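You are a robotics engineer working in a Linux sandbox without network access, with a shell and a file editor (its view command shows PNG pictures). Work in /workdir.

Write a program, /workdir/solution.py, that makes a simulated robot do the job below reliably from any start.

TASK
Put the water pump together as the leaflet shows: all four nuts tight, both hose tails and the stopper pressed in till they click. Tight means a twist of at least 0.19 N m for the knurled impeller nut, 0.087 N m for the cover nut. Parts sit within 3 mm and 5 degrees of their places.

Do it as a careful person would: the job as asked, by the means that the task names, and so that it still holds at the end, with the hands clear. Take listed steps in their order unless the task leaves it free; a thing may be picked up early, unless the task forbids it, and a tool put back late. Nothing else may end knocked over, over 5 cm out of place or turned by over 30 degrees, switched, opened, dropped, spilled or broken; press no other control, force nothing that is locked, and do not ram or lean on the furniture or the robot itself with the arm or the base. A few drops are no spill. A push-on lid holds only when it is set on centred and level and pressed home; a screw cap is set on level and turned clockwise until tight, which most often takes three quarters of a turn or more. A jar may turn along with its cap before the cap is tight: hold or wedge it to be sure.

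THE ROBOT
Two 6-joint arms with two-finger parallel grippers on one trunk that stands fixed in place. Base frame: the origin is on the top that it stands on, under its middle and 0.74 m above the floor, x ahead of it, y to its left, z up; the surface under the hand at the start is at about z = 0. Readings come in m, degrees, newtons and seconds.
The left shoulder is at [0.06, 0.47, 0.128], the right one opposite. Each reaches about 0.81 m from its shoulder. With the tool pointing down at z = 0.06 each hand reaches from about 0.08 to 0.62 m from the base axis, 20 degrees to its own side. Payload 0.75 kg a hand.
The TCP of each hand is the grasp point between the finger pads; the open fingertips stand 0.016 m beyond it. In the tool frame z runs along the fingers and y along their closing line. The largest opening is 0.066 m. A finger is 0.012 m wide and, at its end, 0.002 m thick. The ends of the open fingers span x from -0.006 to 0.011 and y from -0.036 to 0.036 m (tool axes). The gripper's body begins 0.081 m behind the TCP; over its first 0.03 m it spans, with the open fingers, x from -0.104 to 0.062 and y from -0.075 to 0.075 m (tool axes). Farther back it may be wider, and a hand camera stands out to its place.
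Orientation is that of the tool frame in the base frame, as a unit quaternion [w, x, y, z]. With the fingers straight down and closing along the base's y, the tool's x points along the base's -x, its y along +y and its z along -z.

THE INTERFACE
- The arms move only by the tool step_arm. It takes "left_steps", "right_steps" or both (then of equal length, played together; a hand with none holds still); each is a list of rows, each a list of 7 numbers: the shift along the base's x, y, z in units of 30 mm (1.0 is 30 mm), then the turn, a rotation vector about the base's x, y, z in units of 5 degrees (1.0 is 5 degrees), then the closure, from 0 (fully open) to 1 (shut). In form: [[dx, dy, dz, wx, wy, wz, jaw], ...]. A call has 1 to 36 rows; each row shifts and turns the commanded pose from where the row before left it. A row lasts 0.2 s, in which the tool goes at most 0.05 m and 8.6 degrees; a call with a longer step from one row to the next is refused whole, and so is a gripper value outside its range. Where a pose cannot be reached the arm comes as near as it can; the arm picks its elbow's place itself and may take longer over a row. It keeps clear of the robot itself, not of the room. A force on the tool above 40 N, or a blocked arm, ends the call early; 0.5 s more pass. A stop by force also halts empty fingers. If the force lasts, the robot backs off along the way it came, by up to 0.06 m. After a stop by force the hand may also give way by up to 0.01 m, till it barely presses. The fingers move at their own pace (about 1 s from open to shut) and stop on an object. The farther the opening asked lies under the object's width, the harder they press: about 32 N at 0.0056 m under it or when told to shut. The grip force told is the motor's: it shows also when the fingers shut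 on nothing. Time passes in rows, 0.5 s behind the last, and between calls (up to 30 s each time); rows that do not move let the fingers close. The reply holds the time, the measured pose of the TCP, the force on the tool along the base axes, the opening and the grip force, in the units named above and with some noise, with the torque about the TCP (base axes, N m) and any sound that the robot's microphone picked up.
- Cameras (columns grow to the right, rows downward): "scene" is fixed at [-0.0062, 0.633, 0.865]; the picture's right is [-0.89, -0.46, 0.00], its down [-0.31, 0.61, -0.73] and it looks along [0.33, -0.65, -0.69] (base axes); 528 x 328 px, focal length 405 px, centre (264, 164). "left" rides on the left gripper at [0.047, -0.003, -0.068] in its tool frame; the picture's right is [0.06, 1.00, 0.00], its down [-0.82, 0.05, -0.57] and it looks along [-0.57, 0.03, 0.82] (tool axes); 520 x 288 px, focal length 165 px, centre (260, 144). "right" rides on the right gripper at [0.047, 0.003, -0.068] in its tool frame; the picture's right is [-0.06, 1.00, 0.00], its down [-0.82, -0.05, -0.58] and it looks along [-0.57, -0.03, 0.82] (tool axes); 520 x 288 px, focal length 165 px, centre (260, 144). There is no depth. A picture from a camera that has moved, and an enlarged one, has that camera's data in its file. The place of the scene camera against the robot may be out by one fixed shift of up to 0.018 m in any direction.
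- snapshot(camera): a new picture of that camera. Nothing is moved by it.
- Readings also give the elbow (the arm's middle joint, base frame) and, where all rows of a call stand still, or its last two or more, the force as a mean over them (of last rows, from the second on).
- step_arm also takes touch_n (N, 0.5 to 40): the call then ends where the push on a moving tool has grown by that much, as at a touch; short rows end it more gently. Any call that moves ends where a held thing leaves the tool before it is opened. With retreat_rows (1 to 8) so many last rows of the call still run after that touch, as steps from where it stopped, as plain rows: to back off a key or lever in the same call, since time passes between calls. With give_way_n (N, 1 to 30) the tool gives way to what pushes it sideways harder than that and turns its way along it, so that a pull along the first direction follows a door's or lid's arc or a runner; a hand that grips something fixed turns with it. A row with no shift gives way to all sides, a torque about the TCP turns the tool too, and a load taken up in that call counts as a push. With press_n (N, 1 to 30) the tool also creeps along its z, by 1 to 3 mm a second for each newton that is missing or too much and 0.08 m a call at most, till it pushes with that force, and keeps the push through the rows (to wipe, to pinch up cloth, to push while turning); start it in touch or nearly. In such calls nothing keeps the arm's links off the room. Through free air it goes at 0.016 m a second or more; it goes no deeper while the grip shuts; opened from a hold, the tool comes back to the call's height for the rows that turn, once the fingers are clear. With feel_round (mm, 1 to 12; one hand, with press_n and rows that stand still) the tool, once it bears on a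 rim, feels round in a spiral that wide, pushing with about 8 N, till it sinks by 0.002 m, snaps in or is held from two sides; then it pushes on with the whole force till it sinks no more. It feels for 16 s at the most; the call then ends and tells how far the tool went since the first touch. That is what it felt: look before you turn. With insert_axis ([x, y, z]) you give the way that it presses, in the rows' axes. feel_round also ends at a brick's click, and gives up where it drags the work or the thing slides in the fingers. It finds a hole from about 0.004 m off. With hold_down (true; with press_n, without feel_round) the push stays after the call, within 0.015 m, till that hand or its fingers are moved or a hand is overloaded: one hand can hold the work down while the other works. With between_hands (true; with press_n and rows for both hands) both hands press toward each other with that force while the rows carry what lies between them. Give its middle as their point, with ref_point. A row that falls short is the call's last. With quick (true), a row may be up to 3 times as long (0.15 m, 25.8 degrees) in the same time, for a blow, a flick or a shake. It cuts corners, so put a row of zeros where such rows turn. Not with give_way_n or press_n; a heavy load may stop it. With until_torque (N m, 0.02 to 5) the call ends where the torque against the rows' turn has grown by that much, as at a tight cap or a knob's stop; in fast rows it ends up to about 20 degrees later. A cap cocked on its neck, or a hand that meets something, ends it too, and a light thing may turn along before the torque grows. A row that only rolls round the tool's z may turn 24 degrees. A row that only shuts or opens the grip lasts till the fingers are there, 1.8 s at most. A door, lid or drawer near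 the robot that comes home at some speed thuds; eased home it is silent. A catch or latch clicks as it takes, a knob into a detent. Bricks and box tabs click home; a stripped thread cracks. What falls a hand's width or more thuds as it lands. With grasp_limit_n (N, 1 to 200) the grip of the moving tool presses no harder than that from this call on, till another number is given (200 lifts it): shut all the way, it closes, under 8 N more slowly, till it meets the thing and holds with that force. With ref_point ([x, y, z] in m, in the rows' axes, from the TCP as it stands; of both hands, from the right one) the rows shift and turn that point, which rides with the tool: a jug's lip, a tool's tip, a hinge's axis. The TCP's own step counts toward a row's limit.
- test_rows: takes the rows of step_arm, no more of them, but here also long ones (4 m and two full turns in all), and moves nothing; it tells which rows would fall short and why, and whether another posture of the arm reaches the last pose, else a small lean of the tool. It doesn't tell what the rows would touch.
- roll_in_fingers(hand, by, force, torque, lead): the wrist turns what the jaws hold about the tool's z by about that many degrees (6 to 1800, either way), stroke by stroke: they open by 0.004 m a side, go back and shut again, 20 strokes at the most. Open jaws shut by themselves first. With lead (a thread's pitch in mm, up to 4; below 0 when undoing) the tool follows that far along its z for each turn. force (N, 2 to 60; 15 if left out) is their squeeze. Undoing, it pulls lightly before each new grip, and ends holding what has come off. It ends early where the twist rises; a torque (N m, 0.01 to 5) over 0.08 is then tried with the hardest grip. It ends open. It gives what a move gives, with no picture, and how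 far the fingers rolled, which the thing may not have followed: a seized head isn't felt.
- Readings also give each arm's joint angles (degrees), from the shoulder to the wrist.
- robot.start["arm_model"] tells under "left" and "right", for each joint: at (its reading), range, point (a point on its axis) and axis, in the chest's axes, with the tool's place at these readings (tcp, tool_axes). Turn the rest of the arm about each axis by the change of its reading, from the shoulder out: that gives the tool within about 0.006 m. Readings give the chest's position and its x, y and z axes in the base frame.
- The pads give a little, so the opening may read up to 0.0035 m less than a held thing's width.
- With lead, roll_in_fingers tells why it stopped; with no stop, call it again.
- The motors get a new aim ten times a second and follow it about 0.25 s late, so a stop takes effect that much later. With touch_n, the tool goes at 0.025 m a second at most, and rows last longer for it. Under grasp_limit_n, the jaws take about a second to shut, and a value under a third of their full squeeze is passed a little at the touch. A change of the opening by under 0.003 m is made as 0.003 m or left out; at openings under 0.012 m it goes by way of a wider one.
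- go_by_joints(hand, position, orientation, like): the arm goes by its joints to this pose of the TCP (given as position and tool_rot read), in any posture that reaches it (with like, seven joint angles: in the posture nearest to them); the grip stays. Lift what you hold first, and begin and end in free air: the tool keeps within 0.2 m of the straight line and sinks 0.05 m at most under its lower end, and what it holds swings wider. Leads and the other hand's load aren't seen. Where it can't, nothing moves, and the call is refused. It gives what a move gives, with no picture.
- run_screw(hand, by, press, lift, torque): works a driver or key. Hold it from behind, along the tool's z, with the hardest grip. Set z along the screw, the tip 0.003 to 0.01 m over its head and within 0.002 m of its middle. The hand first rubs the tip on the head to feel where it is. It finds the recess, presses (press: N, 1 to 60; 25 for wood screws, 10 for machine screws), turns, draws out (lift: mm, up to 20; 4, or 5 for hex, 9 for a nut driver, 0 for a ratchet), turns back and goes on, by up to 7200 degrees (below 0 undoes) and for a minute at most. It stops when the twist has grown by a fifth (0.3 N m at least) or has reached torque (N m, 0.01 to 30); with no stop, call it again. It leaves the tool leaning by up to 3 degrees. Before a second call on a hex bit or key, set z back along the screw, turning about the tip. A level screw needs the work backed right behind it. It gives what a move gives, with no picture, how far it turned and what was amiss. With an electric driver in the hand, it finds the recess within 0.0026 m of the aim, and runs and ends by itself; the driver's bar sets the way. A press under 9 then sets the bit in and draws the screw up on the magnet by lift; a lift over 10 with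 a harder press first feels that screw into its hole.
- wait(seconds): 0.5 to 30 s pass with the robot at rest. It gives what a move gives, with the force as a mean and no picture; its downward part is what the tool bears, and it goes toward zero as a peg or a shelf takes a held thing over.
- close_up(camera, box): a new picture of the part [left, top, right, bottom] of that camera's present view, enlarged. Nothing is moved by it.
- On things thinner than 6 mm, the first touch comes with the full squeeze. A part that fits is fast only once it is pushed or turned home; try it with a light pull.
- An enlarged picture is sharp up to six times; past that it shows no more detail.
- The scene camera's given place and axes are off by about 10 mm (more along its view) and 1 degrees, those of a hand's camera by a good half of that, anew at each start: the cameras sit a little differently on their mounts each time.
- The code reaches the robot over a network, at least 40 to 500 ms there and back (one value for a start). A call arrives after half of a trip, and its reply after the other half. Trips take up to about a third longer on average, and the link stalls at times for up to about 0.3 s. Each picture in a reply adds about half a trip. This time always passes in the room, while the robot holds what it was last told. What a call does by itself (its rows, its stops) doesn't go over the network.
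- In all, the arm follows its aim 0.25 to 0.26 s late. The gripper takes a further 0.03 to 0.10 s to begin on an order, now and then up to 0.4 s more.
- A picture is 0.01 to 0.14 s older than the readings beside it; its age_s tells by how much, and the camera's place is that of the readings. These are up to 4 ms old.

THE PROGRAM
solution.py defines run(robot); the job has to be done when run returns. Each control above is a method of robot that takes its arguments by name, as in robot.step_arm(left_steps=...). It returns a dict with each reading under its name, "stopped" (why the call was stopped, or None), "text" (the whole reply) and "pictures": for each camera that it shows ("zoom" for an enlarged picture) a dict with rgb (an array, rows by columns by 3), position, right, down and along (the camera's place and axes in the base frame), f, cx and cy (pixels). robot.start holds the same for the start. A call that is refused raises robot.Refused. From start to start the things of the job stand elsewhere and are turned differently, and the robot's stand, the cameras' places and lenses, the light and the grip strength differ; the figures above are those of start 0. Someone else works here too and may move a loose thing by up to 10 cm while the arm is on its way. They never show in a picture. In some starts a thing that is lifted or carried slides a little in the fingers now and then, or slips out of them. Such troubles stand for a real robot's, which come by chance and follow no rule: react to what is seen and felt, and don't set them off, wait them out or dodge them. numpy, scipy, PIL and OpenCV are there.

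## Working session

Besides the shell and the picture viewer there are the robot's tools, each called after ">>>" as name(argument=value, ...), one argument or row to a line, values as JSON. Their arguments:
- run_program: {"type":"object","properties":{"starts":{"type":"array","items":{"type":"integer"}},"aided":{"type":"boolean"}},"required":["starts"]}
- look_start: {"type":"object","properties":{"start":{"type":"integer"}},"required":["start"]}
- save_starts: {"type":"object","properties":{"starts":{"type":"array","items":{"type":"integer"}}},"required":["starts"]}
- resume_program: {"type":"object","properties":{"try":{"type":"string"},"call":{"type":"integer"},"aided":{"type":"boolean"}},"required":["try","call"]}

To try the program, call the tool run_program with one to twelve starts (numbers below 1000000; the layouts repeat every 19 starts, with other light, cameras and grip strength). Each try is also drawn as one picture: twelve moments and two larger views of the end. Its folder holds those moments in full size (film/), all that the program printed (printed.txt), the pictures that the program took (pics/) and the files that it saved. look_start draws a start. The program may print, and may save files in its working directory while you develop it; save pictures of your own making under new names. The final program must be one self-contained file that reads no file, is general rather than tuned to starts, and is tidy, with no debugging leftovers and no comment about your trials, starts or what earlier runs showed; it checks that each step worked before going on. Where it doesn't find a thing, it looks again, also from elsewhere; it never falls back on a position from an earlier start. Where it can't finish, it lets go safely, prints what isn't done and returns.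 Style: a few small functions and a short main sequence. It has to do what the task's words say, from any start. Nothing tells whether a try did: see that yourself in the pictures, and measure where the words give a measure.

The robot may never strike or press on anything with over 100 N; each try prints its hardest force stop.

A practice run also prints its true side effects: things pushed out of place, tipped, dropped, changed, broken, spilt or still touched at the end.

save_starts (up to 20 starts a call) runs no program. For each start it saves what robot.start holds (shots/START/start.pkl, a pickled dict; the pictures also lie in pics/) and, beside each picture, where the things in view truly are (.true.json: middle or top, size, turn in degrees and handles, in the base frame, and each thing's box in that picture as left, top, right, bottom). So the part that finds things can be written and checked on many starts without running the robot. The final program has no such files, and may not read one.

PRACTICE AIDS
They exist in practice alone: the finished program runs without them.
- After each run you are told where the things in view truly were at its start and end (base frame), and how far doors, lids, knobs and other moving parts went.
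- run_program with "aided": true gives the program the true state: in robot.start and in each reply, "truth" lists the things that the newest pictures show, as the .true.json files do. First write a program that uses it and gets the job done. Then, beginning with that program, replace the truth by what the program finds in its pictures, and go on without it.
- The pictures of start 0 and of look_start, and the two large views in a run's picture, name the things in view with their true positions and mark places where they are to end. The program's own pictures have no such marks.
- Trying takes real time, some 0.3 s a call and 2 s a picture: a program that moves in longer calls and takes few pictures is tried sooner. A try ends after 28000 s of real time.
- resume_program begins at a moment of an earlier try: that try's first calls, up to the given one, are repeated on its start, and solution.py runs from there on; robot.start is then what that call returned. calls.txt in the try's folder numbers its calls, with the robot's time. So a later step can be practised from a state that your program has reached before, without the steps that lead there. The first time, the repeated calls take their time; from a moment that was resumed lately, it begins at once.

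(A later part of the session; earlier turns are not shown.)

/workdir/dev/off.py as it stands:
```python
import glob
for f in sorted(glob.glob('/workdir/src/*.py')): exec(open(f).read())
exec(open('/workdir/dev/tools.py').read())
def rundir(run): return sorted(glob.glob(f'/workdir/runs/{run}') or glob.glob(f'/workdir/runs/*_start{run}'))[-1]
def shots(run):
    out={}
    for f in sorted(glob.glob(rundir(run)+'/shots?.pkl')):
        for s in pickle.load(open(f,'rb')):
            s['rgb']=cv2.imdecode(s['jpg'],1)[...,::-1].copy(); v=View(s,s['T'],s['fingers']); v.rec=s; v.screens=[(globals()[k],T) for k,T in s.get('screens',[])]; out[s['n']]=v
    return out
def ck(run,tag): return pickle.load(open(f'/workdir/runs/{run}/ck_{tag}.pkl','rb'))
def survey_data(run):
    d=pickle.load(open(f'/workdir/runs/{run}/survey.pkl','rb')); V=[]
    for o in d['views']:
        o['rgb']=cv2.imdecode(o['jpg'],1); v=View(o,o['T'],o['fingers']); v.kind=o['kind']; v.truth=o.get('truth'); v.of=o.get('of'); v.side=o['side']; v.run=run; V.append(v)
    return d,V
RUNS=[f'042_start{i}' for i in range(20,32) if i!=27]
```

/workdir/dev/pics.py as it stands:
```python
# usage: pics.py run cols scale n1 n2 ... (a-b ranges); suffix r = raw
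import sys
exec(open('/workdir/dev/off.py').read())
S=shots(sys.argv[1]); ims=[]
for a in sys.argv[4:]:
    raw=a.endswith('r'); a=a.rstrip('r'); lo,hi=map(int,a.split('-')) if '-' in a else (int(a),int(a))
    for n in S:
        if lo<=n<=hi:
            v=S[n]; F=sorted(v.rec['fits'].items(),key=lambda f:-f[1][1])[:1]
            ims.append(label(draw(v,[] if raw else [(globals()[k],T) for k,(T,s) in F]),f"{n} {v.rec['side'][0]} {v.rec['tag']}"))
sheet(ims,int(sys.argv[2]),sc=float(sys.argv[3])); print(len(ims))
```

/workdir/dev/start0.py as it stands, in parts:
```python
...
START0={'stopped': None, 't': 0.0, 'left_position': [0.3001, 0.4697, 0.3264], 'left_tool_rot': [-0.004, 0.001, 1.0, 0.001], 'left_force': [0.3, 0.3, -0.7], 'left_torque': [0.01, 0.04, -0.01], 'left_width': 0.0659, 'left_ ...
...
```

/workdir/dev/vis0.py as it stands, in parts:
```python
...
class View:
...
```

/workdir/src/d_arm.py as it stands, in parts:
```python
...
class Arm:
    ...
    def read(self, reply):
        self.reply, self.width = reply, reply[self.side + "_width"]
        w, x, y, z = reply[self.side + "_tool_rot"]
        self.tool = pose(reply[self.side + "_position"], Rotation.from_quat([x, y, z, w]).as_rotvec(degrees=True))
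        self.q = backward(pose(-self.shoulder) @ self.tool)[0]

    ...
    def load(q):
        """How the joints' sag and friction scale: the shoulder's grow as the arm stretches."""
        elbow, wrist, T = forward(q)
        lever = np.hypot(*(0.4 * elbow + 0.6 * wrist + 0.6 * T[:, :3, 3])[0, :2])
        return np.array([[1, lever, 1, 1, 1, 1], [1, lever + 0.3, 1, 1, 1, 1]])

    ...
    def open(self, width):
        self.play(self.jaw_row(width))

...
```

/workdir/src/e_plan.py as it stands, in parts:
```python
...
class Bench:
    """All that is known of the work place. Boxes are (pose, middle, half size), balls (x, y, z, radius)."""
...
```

View /tmp/v.png

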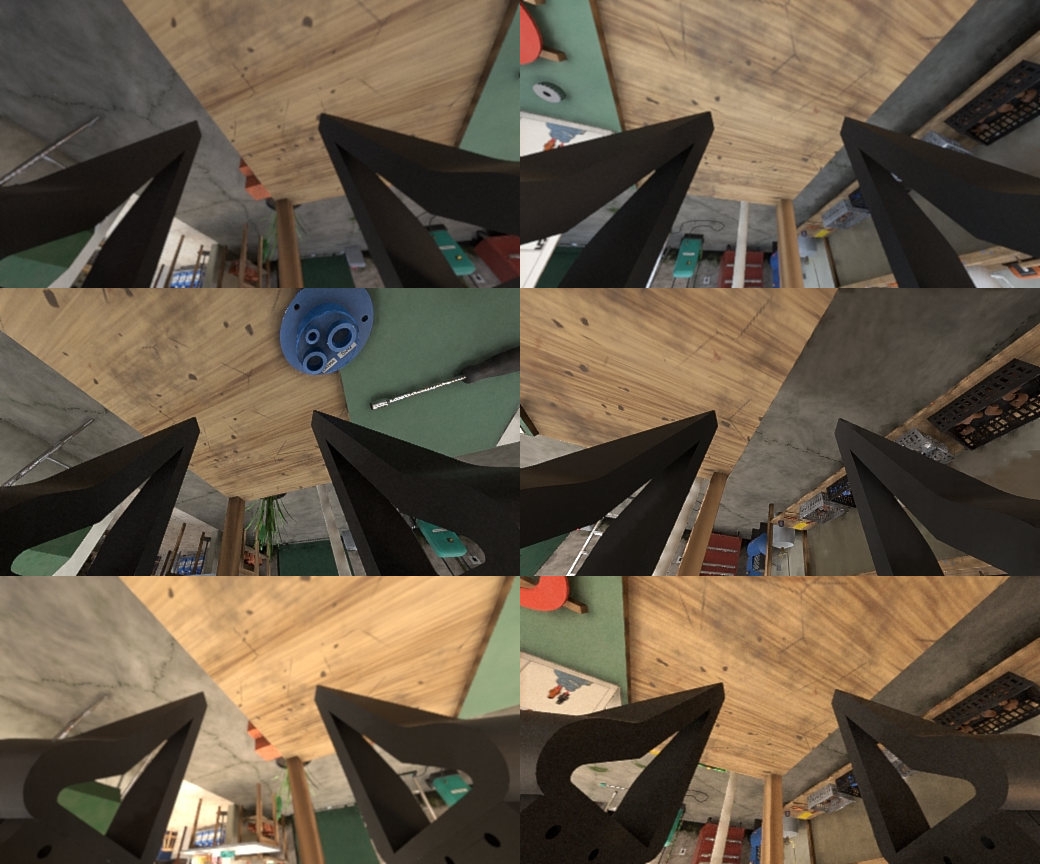

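```bash
cd /workdir && python3 - <<'EOF'
s=open('/workdir/dev/off.py').read()
a=s.index('def shots'); b=s.index('def ck(')
s=s[:a]+'''class shots(dict):
    def __init__(self,run):
        for f in sorted(glob.glob(rundir(run)+'/shots?.pkl')): self.update({s['n']:s for s in pickle.load(open(f,'rb'))})
    def __getitem__(self,n):
        s=dict(self.get(n)); s['rgb']=cv2.imdecode(s['jpg'],1)[...,::-1].copy(); v=View(s,s['T'],s['fingers']); v.rec=s; v.screens=[(globals()[k],T) for k,T in s.get('screens',[])]; return v
exec(open('/workdir/dev/start0.py').read()); np.set_printoptions(precision=2,suppress=True,linewidth=170)
class R: start=START0
def bench_at(run,tag):
    st=pickle.load(open(rundir(run)+f'/ck_{tag}.pkl','rb')); b=Bench(R); by={t.name:t for t in [b.motor,*b.things]}
    for k,v in st['things'].items(): vars(by[k]).update(v)
    for a,d in zip(b.arms,st['arms']): vars(a).update(d); a.held=by.get(a.held)
    vars(b).update(st['rest']); return b
'''+s[b:]
open('/workdir/dev/off.py','w').write(s)
EOF
OMP_NUM_THREADS=1 python3 dev/pics.py 0 3 0.7 68r 70 74 345 350 372 373 376 155;  dev/tr 0 1975 2085 take_view | tail -32
```

```text
9
2035 TEXT right hand out of reach, approached as far as the arm can: row 16 (row 16: joint 6 at its end (1 is at the shoulder); short by 0.014 m and 6.0 degrees) / right 
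2037 TEXT right hand out of reach, approached as far as the arm can: row 2 (row 2: joint 6 at its end (1 is at the shoulder); short by 0.008 m and 4.0 degrees) / right jo
2039 TEXT right hand out of reach, approached as far as the arm can: row 1 (row 1: joint 6 at its end (1 is at the shoulder); short by 0.017 m and 5.0 degrees) / right jo
2041 TEXT right hand out of reach, approached as far as the arm can: row 7 (row 7: joint 1 at its end (1 is at the shoulder); short by 0.029 m and 2.0 degrees) / right jo
2045 TEXT right hand out of reach, approached as far as the arm can: row 6 (row 6: joint 5 at its end (1 is at the shoulder); short by 0.02 m and 2.0 degrees) / right joi
2056 examine [-68.4 -297.9 20] 435 0
2058 examine [23.6 -371.9 20] 86.2 0
2059 TEXT right hand out of reach, approached as far as the arm can: row 23 (row 23: joint 6 at its end (1 is at the shoulder); short by 0.009 m and 2.0 degrees) / right 
2060 examine [106.4 -563.9 20] 147 0
2061 TEXT right hand out of reach, approached as far as the arm can: row 5 (row 5: joint 6 at its end (1 is at the shoulder); short by 0.003 m and 3.0 degrees) / right jo
2063 TEXT right hand out of reach, approached as far as the arm can: row 2 (row 2: joint 6 at its end (1 is at the shoulder); short by 0.012 m and 5.0 degrees) / right jo
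2064 TEXT right hand out of reach, approached as far as the arm can: row 1 (row 1: joint 6 at its end (1 is at the shoulder); short by 0.013 m and 2.0 degrees) / right jo
2066 TEXT right hand out of reach, approached as far as the arm can: row 1 (row 1: joint 6 at its end (1 is at the shoulder); short by 0.011 m and 2.0 degrees) / right jo
2068 TEXT right hand out of reach, approached as far as the arm can: row 1 (row 1: joint 6 at its end (1 is at the shoulder); short by 0.019 m and 2.0 degrees) / right jo
2071 examine [174 -426.3 20] 103 0
2074 STOP step_arm stopped in row 22 (right hand): the force on the tool passed its limit at 49 N (the readings are from after the stop); the commanded pose is now the me
2074 TEXT right joints allow a turn about the tool's z of: [270.0, -70.0] / stops so far: 1, the hardest at 49 N / stopped in row 22 (right hand): the force on the tool p
2074 !! play Failed('the right arm was stopped: stopped in row 22 (right hand): the force on the tool passed its limit at 49 N (the readings are from after the stop); the
2075 TEXT right joints allow a turn about the tool's z of: [230.0, -110.0] / stops so far: 1, the hardest at 49 N ["right joints allow a turn about the tool's z of", 'sto
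2077 examine [507.4 -476.2 20] 218 0
2078 TEXT right joints allow a turn about the tool's z of: [210.0, -130.0] / stops so far: 1, the hardest at 49 N ["right joints allow a turn about the tool's z of", 'sto
2079 STOP go_by_joints stopped (right hand): the force on the tool passed its limit at 89 N (the readings are from after the stop); the commanded pose is now the measured
2080 recognise cover nut 3 0.55 [508 -484.1 17.2] true[-86 246 0] tilt 90/90
2080 recognise strainer 0.48 [509.3 -476.9 15.4] true[-140 200 13] tilt 0/108
2080 recognise black hose tail 0.02 [521.3 -480.5 14.2] true[-351 134 0] tilt 90/85
2080 recognise impeller nut 0.26 [512.8 -483.1 13.1] true[-33 304 5] tilt 0/91
2080 examine [451.1 -510.2 20] 53.4 0
2081 TEXT right joints allow a turn about the tool's z of: [200.0, -140.0] / stops so far: 2, the hardest at 89 N ["right joints allow a turn about the tool's z of", 'sto
2083 STOP step_arm stopped in row 7 (right hand): the force on the tool passed its limit at 42 N (the readings are from after the stop); the commanded pose is now the mea
2083 TEXT right joints allow a turn about the tool's z of: [200.0, -140.0] / stops so far: 3, the hardest at 89 N / stopped in row 7 (right hand): the force on the tool p
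2083 !! play Failed('the right arm was stopped: stopped in row 7 (right hand): the force on the tool passed its limit at 42 N (the readings are from after the stop); the 
2084 TEXT right hand out of reach, approached as far as the arm can: row 8 (row 8: joint 5 at its end (1 is at the shoulder); short by 0.005 m and 1.0 degrees) / right jo
```

View /tmp/v.png

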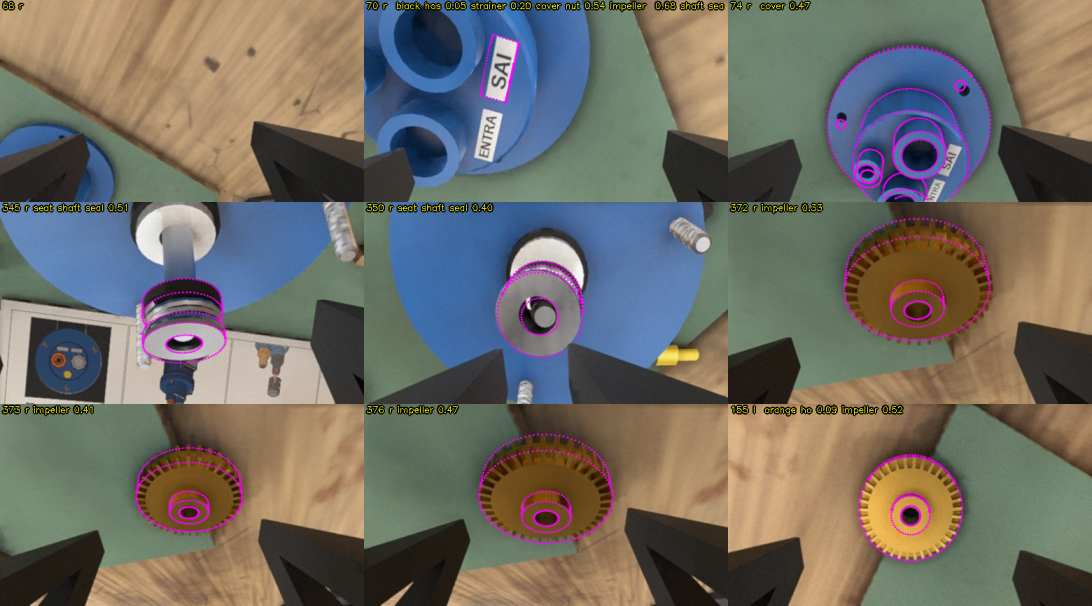

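```bash
cd /workdir && grep -m4 "TEXT" runs/043_start0/trace.txt | cut -c1-250; grep -c TEXT runs/043_start[46]/trace.txt; W=150 dev/tr 4 57 500 'take_view|examine|recognise.* 0\.[012][0-9] |line_up|release|inspect|secure|put_on|pick |come_clear|touch_down|CK' | head -120
```

```text
1750  TEXT right hand out of reach, approached as far as the arm can: row 34 (row 34: the arm would meet the robot's body; short by 0.009 m and 5.0 degrees) / right joints allow a turn about the tool's z of: [0. ['right hand out of reach, approached 
1773  TEXT right hand out of reach, approached as far as the arm can: row 12 (row 12: the arm would meet the robot's body; short by 0.021 m and 7.0 degrees) / right joints allow a turn about the tool's z of: [12 ['right hand out of reach, approached 
1807  TEXT right hand out of reach, approached as far as the arm can: row 28 (row 28: the arm would meet the robot's body; short by 0.005 m and 7.0 degrees) / right joints allow a turn about the tool's z of: [13 ['right hand out of reach, approached 
1830  TEXT right hand out of reach, approached as far as the arm can: row 18 (row 18: the arm is stretched; short by 0.022 m and 1.0 degrees) / right joints allow a turn about the tool's z of: [150.0, -190.0] ['right hand out of reach, approached as 
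runs/043_start4/trace.txt:0
runs/043_start6/trace.txt:0
 57 recognise black hose tail 0.53 [208.9 -338.2 24.5] true[-7 -3 0] tilt 90/90
 57 recognise impeller nut 0.31 [218.4 -328.9 14.6] true[80 644 3] tilt 0/88
 61 recognise cover 0.81 [374.4 -333.4 46.6] true[-7 -4 -1] tilt 0/0
 71 recognise cover nut 1 0.63 [418.2 -194.9 14.8] true[-6 -5 2] tilt 90/95
 81 recognise cover nut 2 0.67 [344.3 -181 15.3] true[-6 -4 2] tilt 90/90
 81 recognise impeller nut 0.41 [340.5 -180.5 24.4] true[-43 496 -6] tilt 0/93
 85 recognise stopper 0.86 [210.3 -71.3 19.3] true[-6 -4 0] tilt 90/90
 92 recognise orange hose tail 0.81 [232.6 30.5 25.5] true[-6 -2 0] tilt 90/90
 103 recognise cover nut 3 0.65 [482.7 -4.7 15.4] true[-6 -5 2] tilt 90/90
 108 recognise strainer 0.30 [192.2 95.8 16] true[55 22 12] tilt 0/3
 108 recognise impeller nut 0.59 [192.8 93.8 10.9] true[105 221 7] tilt 0/17
 108 recognise shaft seal 0.56 [190.8 95.5 19.1] true[284 37 0] tilt 0/7
 108 recognise ceramic ring 0.86 [192.6 93.2 9.4] true[-6 -2 1] tilt 27/27
 131 recognise strainer 0.63 [252.1 120.8 27.3] true[-5 -3 1] tilt 0/1
 145 recognise gasket 0.93 [404.7 249.1 25.3] true[-5 -4 1] tilt 0/0
 149 recognise impeller 0.49 [196.9 279.2 14.1] true[-4 -2 2] tilt 22/20
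 153 recognise ceramic ring 0.39 [479.1 135.2 13.8] true[-292 -44 -4] tilt 27/3
 153 recognise impeller nut 0.56 [479.3 135.2 12.8] true[-181 180 5] tilt 0/2
 153 recognise shaft seal 0.67 [479.7 137.2 18.5] true[-5 -4 1] tilt 0/0
 157 recognise impeller nut 0.64 [301.6 318.9 19.7] true[-4 -4 -2] tilt 0/1
 157 note_clutter balls 86 board [94.4 -0.2 0] [224.4 349.9 12] scores [0.86, 0.67, 0.49, 0.64, 0.93, 0.81, 0.63, 0.67, 0.65, 0.86, 0.53, 0.81, 0.63]
 157 #### ceramic ring
 157 plan ceramic ring 0 left lean 12/15 tip [1 0 3.1] open 42
 160 sight l ceramic ring 24 0.36 [-3.9 8 -2.4 0.3 3.3] true[-9 3 1] tilt 13/23
 161 sight l ceramic ring 72 0.00 [26.5 7.6 1.5 0.5 0.6] true[-63 46 -7] tilt 0/26
 163 sight l ceramic ring 24 0.00 [4.9 0.8 -0.1 -0.2 0.3] true[-38 45 -3] tilt 0/23
 164 sight l ceramic ring 72 0.00 [6.3 6.8 -2.3 0.2 2.2] true[-39 39 -1] tilt 0/21
 164 !! locate Failed('the ceramic ring is not where it should be')
 169 sweep [189 101.2 7.1] 0
 174 recognise shaft seal 0.36 [163.9 150 12] true[311 -17 7] tilt 0/1
 174 recognise impeller nut 0.63 [162.4 149.6 7.7] true[136 165 10] tilt 0/0
 174 recognise ceramic ring 0.79 [160.6 149 3.5] true[-5 -2 0] tilt 0/0
 174 plan ceramic ring 0.333 left lean 15/15 tip [0.5 0 3.6] open 42
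 177 sight l ceramic ring 24 0.84 [0.6 0.2 0.1 -0.1 0] true[-5 -2 0] tilt 0/0
 179 sight l ceramic ring 24 0.80 [-0.4 -0.2 0.1 -0.1 0] true[-5 -2 0] tilt 0/0
 181 arrive l [0 -0.7 1 -0.1 -0.3] x2
 182 shut l 200 28.4
 184 sight l ceramic ring 24 0.75 [-0.1 0.6 -0.2 0.1 -0.1] true[-6 -2 0] tilt 1/0
 187 sight l ceramic ring 24 0.79 [0 0 0 0 0.1] true[-6 -3 1] tilt 0/0
 188 sight l motor 24 0.89 [0 0.2 -0.2 0 0] 
 193 arrive l 0.3 1.8 [0 0.1 -0.5 0.2 -0.1] x5
 196 sight l ceramic ring 24 0.75 [0 0 0 0.2 -0.1] true[-6 -4 1] tilt 1/1
 196 probe l ceramic ring [-0.1 0.1 0] True [0.1 -1 -6.9 0.9 0.7] F[-8.7 13.6 -5.1]
 207 sight l motor 24 0.88 [0.2 0.2 -0.1 -0.1 0] 
 208 height_over_seat l ceramic ring 0.84 [-0.2 -0.3 -0.8 0 0] true[-6 -4 1] tilt 0/0
 208 #### shaft seal
 208 plan shaft seal 0 left lean 15/15 tip [1 0 5.1] open 36
 211 sight l shaft seal 24 0.79 [0.3 0.1 -0.3 0.1 -0.4] true[-5 -4 1] tilt 0/0
 213 sight l shaft seal 24 0.77 [-0.2 0.1 0 0.1 0.1] true[-5 -4 1] tilt 0/0
 216 arrive l [-0.6 0.3 -0.2 0.2 -0.4] x3
 217 shut l 200 22.0
 219 sight l shaft seal 24 0.73 [0.3 0.1 0.2 0.1 0.1] true[-5 -4 0] tilt 0/0
 222 sight l shaft seal 24 0.73 [0 0 0 -0.1 0] true[-6 -3 0] tilt 1/0
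 223 sight l motor 24 0.84 [-0.1 -0.1 0.2 0.1 0.1] 
 227 arrive l 0.3 1.8 [0.1 0.3 0 0.2 -0.6] x4
 231 sight l shaft seal 24 0.73 [0 0 0 0 0] true[-6 -3 0] tilt 2/1
 231 probe l shaft seal [-0.1 0.1 0] True [0.5 -0.6 -5.1 0.8 1] F[-4.8 9.6 -3.7]
 239 sight l motor 24 0.88 [-0.4 -0.5 0 0 0] 
 240 height_over_seat l shaft seal 0.73 [0.3 0.2 24 -0.6 0.1] true[-6 -3 0] tilt 1/0
 240 press shaft seal
 244 sight l motor 24 0.89 [0.4 0.3 -0.1 0 0] 
 245 height_over_seat l shaft seal 0.83 [-0.1 0.3 24.2 -1.1 0.2] true[-6 -3 0] tilt 1/1
 250 arrive l [-0.1 -0.5 -0.5 0.3 -0.3] x5
 261 = False 206.3/0 207.3/-1 207.3/-5 203.0/5 202.1/7 200.8/9 199.6/11 190.9/16 184.4/15 179.1/15 178.0/24 177.9/25 177.9/27 238.8/-8
 264 sight l motor 24 0.88 [0 -0.5 0.2 0 0] 
 265 height_over_seat l shaft seal 0.69 [0.8 -0.7 -0.5 -0.2 -0.7] true[-7 -4 0] tilt 0/0
 265 press shaft seal
 269 sight l motor 24 0.84 [0 0.3 -0.1 -0.1 0] 
 270 height_over_seat l shaft seal 0.72 [0.3 -0.5 0.2 0.3 1.2] true[-6 -4 0] tilt 0/1
 275 arrive l [-0.2 -0.8 0.2 0.1 -0.3] x5
 281 = False 199.2/2 214.8/-3 208.4/7 188.5/1 178.9/0 179.6/0 178.5/-2 181.0/-2 176.3/5 176.1/8 176.0/9 175.8/12 175.9/30 212.0/-8
 284 sight l motor 24 0.89 [-0.1 0 -0.2 0 0] 
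 285 height_over_seat l shaft seal 0.78 [0 -0.8 -0.5 -0.5 0.8] true[-6 -4 1] tilt 0/0
 285 press shaft seal
 289 sight l motor 24 0.82 [0.4 -0.3 -0.1 0 0] 
 290 height_over_seat l shaft seal 0.72 [0.3 -0.5 0.5 0.4 1.2] true[-7 -4 0] tilt 0/1
 295 arrive l [-0.4 -0.6 -0.4 0.2 -0.1] x5
 301 = False 231.1/-3 219.5/-9 209.5/7 187.1/-1 177.3/3 180.9/-1 181.4/-1 181.5/-2 176.8/6 176.6/7 176.4/10 176.0/13 175.8/28 211.7/-4
 304 sight l motor 24 0.90 [0 0.6 0 0 0] 
 305 height_over_seat l shaft seal 0.76 [-0.1 -0.8 -0.4 -0.5 0.8] true[-6 -4 1] tilt 0/0
 305 press shaft seal
 309 sight l motor 24 0.83 [-0.1 -0.4 0.1 0 0.1] 
 310 height_over_seat l shaft seal 0.70 [0.3 -0.5 0.4 0.4 1.3] true[-6 -4 0] tilt 0/1
 313 arrive l [-0.1 -0.1 2.3 -0.1 -0.3] x3
 319 = False 225.4/0 219.3/-9 207.9/6 182.8/4 183.2/-1 178.8/-4 176.4/5 176.2/8 176.1/11 175.8/28 175.8/30 212.6/-8
 326 sight l motor 24 0.91 [0.1 0 0.1 0 0] 
 327 height_over_seat l shaft seal 0.78 [0 -0.8 -0.4 -0.6 0.8] true[-6 -4 1] tilt 0/1
 327 press shaft seal
 331 sight l motor 24 0.84 [0.1 -0.1 -0.1 0 0] 
 332 height_over_seat l shaft seal 0.73 [0.3 -0.5 0.5 0.9 1.2] true[-7 -4 0] tilt 0/1
 334 arrive l [-0.5 -0.3 0.5 0 0] x2
 340 = False 223.6/3 220.7/4 210.2/8 184.7/-3 180.6/4 176.6/6 176.4/8 176.2/12 175.5/26 175.5/30 210.1/-7
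 343 sight l motor 24 0.90 [-0.2 0.3 0.2 0 0] 
 344 height_over_seat l shaft seal 0.77 [0 -0.8 -0.4 -0.5 0.8] true[-6 -4 0] tilt 0/1
 344 press shaft seal
 348 sight l motor 24 0.84 [0.1 -0.4 -0.2 0 0.1] 
 349 height_over_seat l shaft seal 0.74 [0.3 -0.5 0.5 0.9 1.1] true[-6 -4 0] tilt 0/1
 352 arrive l [-0.7 0.2 1.5 0.2 0.3] x3
 358 = False 228.6/1 217.6/-7 210.1/7 182.6/4 185.8/-6 179.6/0 176.4/6 176.3/9 176.1/10 175.9/17 175.9/16 209.2/-8
 361 sight l motor 24 0.90 [0 -0.1 0 0 -0.1] 
 362 height_over_seat l shaft seal 0.77 [0 -0.8 -0.4 -0.7 0.8] true[-6 -4 1] tilt 0/1
 362 press shaft seal
 366 sight l motor 24 0.85 [0.2 0 0.1 0 0] 
 367 height_over_seat l shaft seal 0.73 [0.2 -0.7 0.2 0.8 1] true[-6 -3 0] tilt 0/1
 368 arrive l [-0.2 0.3 -1.2 0 0.1] x1
 374 = False 225.5/1 216.7/6 209.1/8 182.1/-1 176.5/4 176.3/7 176.1/10 175.9/12 175.5/27 213.2/-7
 377 sight l motor 24 0.92 [-0.1 0.2 0 -0.1 0] 
 378 height_over_seat l shaft seal 0.76 [0 -0.8 -0.4 -0.5 0.7] true[-6 -4 1] tilt 0/0
 378 press shaft seal
 382 sight l motor 24 0.88 [0.1 -0.3 0 0 0] 
 383 height_over_seat l shaft seal 0.77 [0.3 -0.5 0.2 0.8 0.7] true[-6 -4 0] tilt 0/1
 386 arrive l [0.1 0.4 -0.6 -0.3 0.3] x3
 392 = False 222.8/5 217.6/-6 207.4/7 181.4/4 180.8/2 181.4/-6 176.5/6 176.3/8 176.2/10 175.6/27 175.6/27 212.7/-8
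 399 sight l motor 24 0.91 [-0.1 0.5 0 0 0] 
 400 height_over_seat l shaft seal 0.77 [0 -0.8 -0.4 -0.5 0.8] true[-6 -4 1] tilt 0/0
 400 press shaft seal
 404 sight l motor 24 0.87 [-0.1 -0.3 0 0 0] 
 405 height_over_seat l shaft seal 0.78 [0.3 -0.5 0 0.7 0.6] true[-6 -4 0] tilt 0/0
 411 arrive l [-0.1 0 -0.3 -0.3 0.2] x6
 416 = False 224.4/0 216.0/3 208.1/7 181.6/1 179.8/-6 180.6/-6 180.4/-1 179.1/5 180.8/-5 176.4/4 176.2/8 176.1/10 176.0/17 214.9/-8
```

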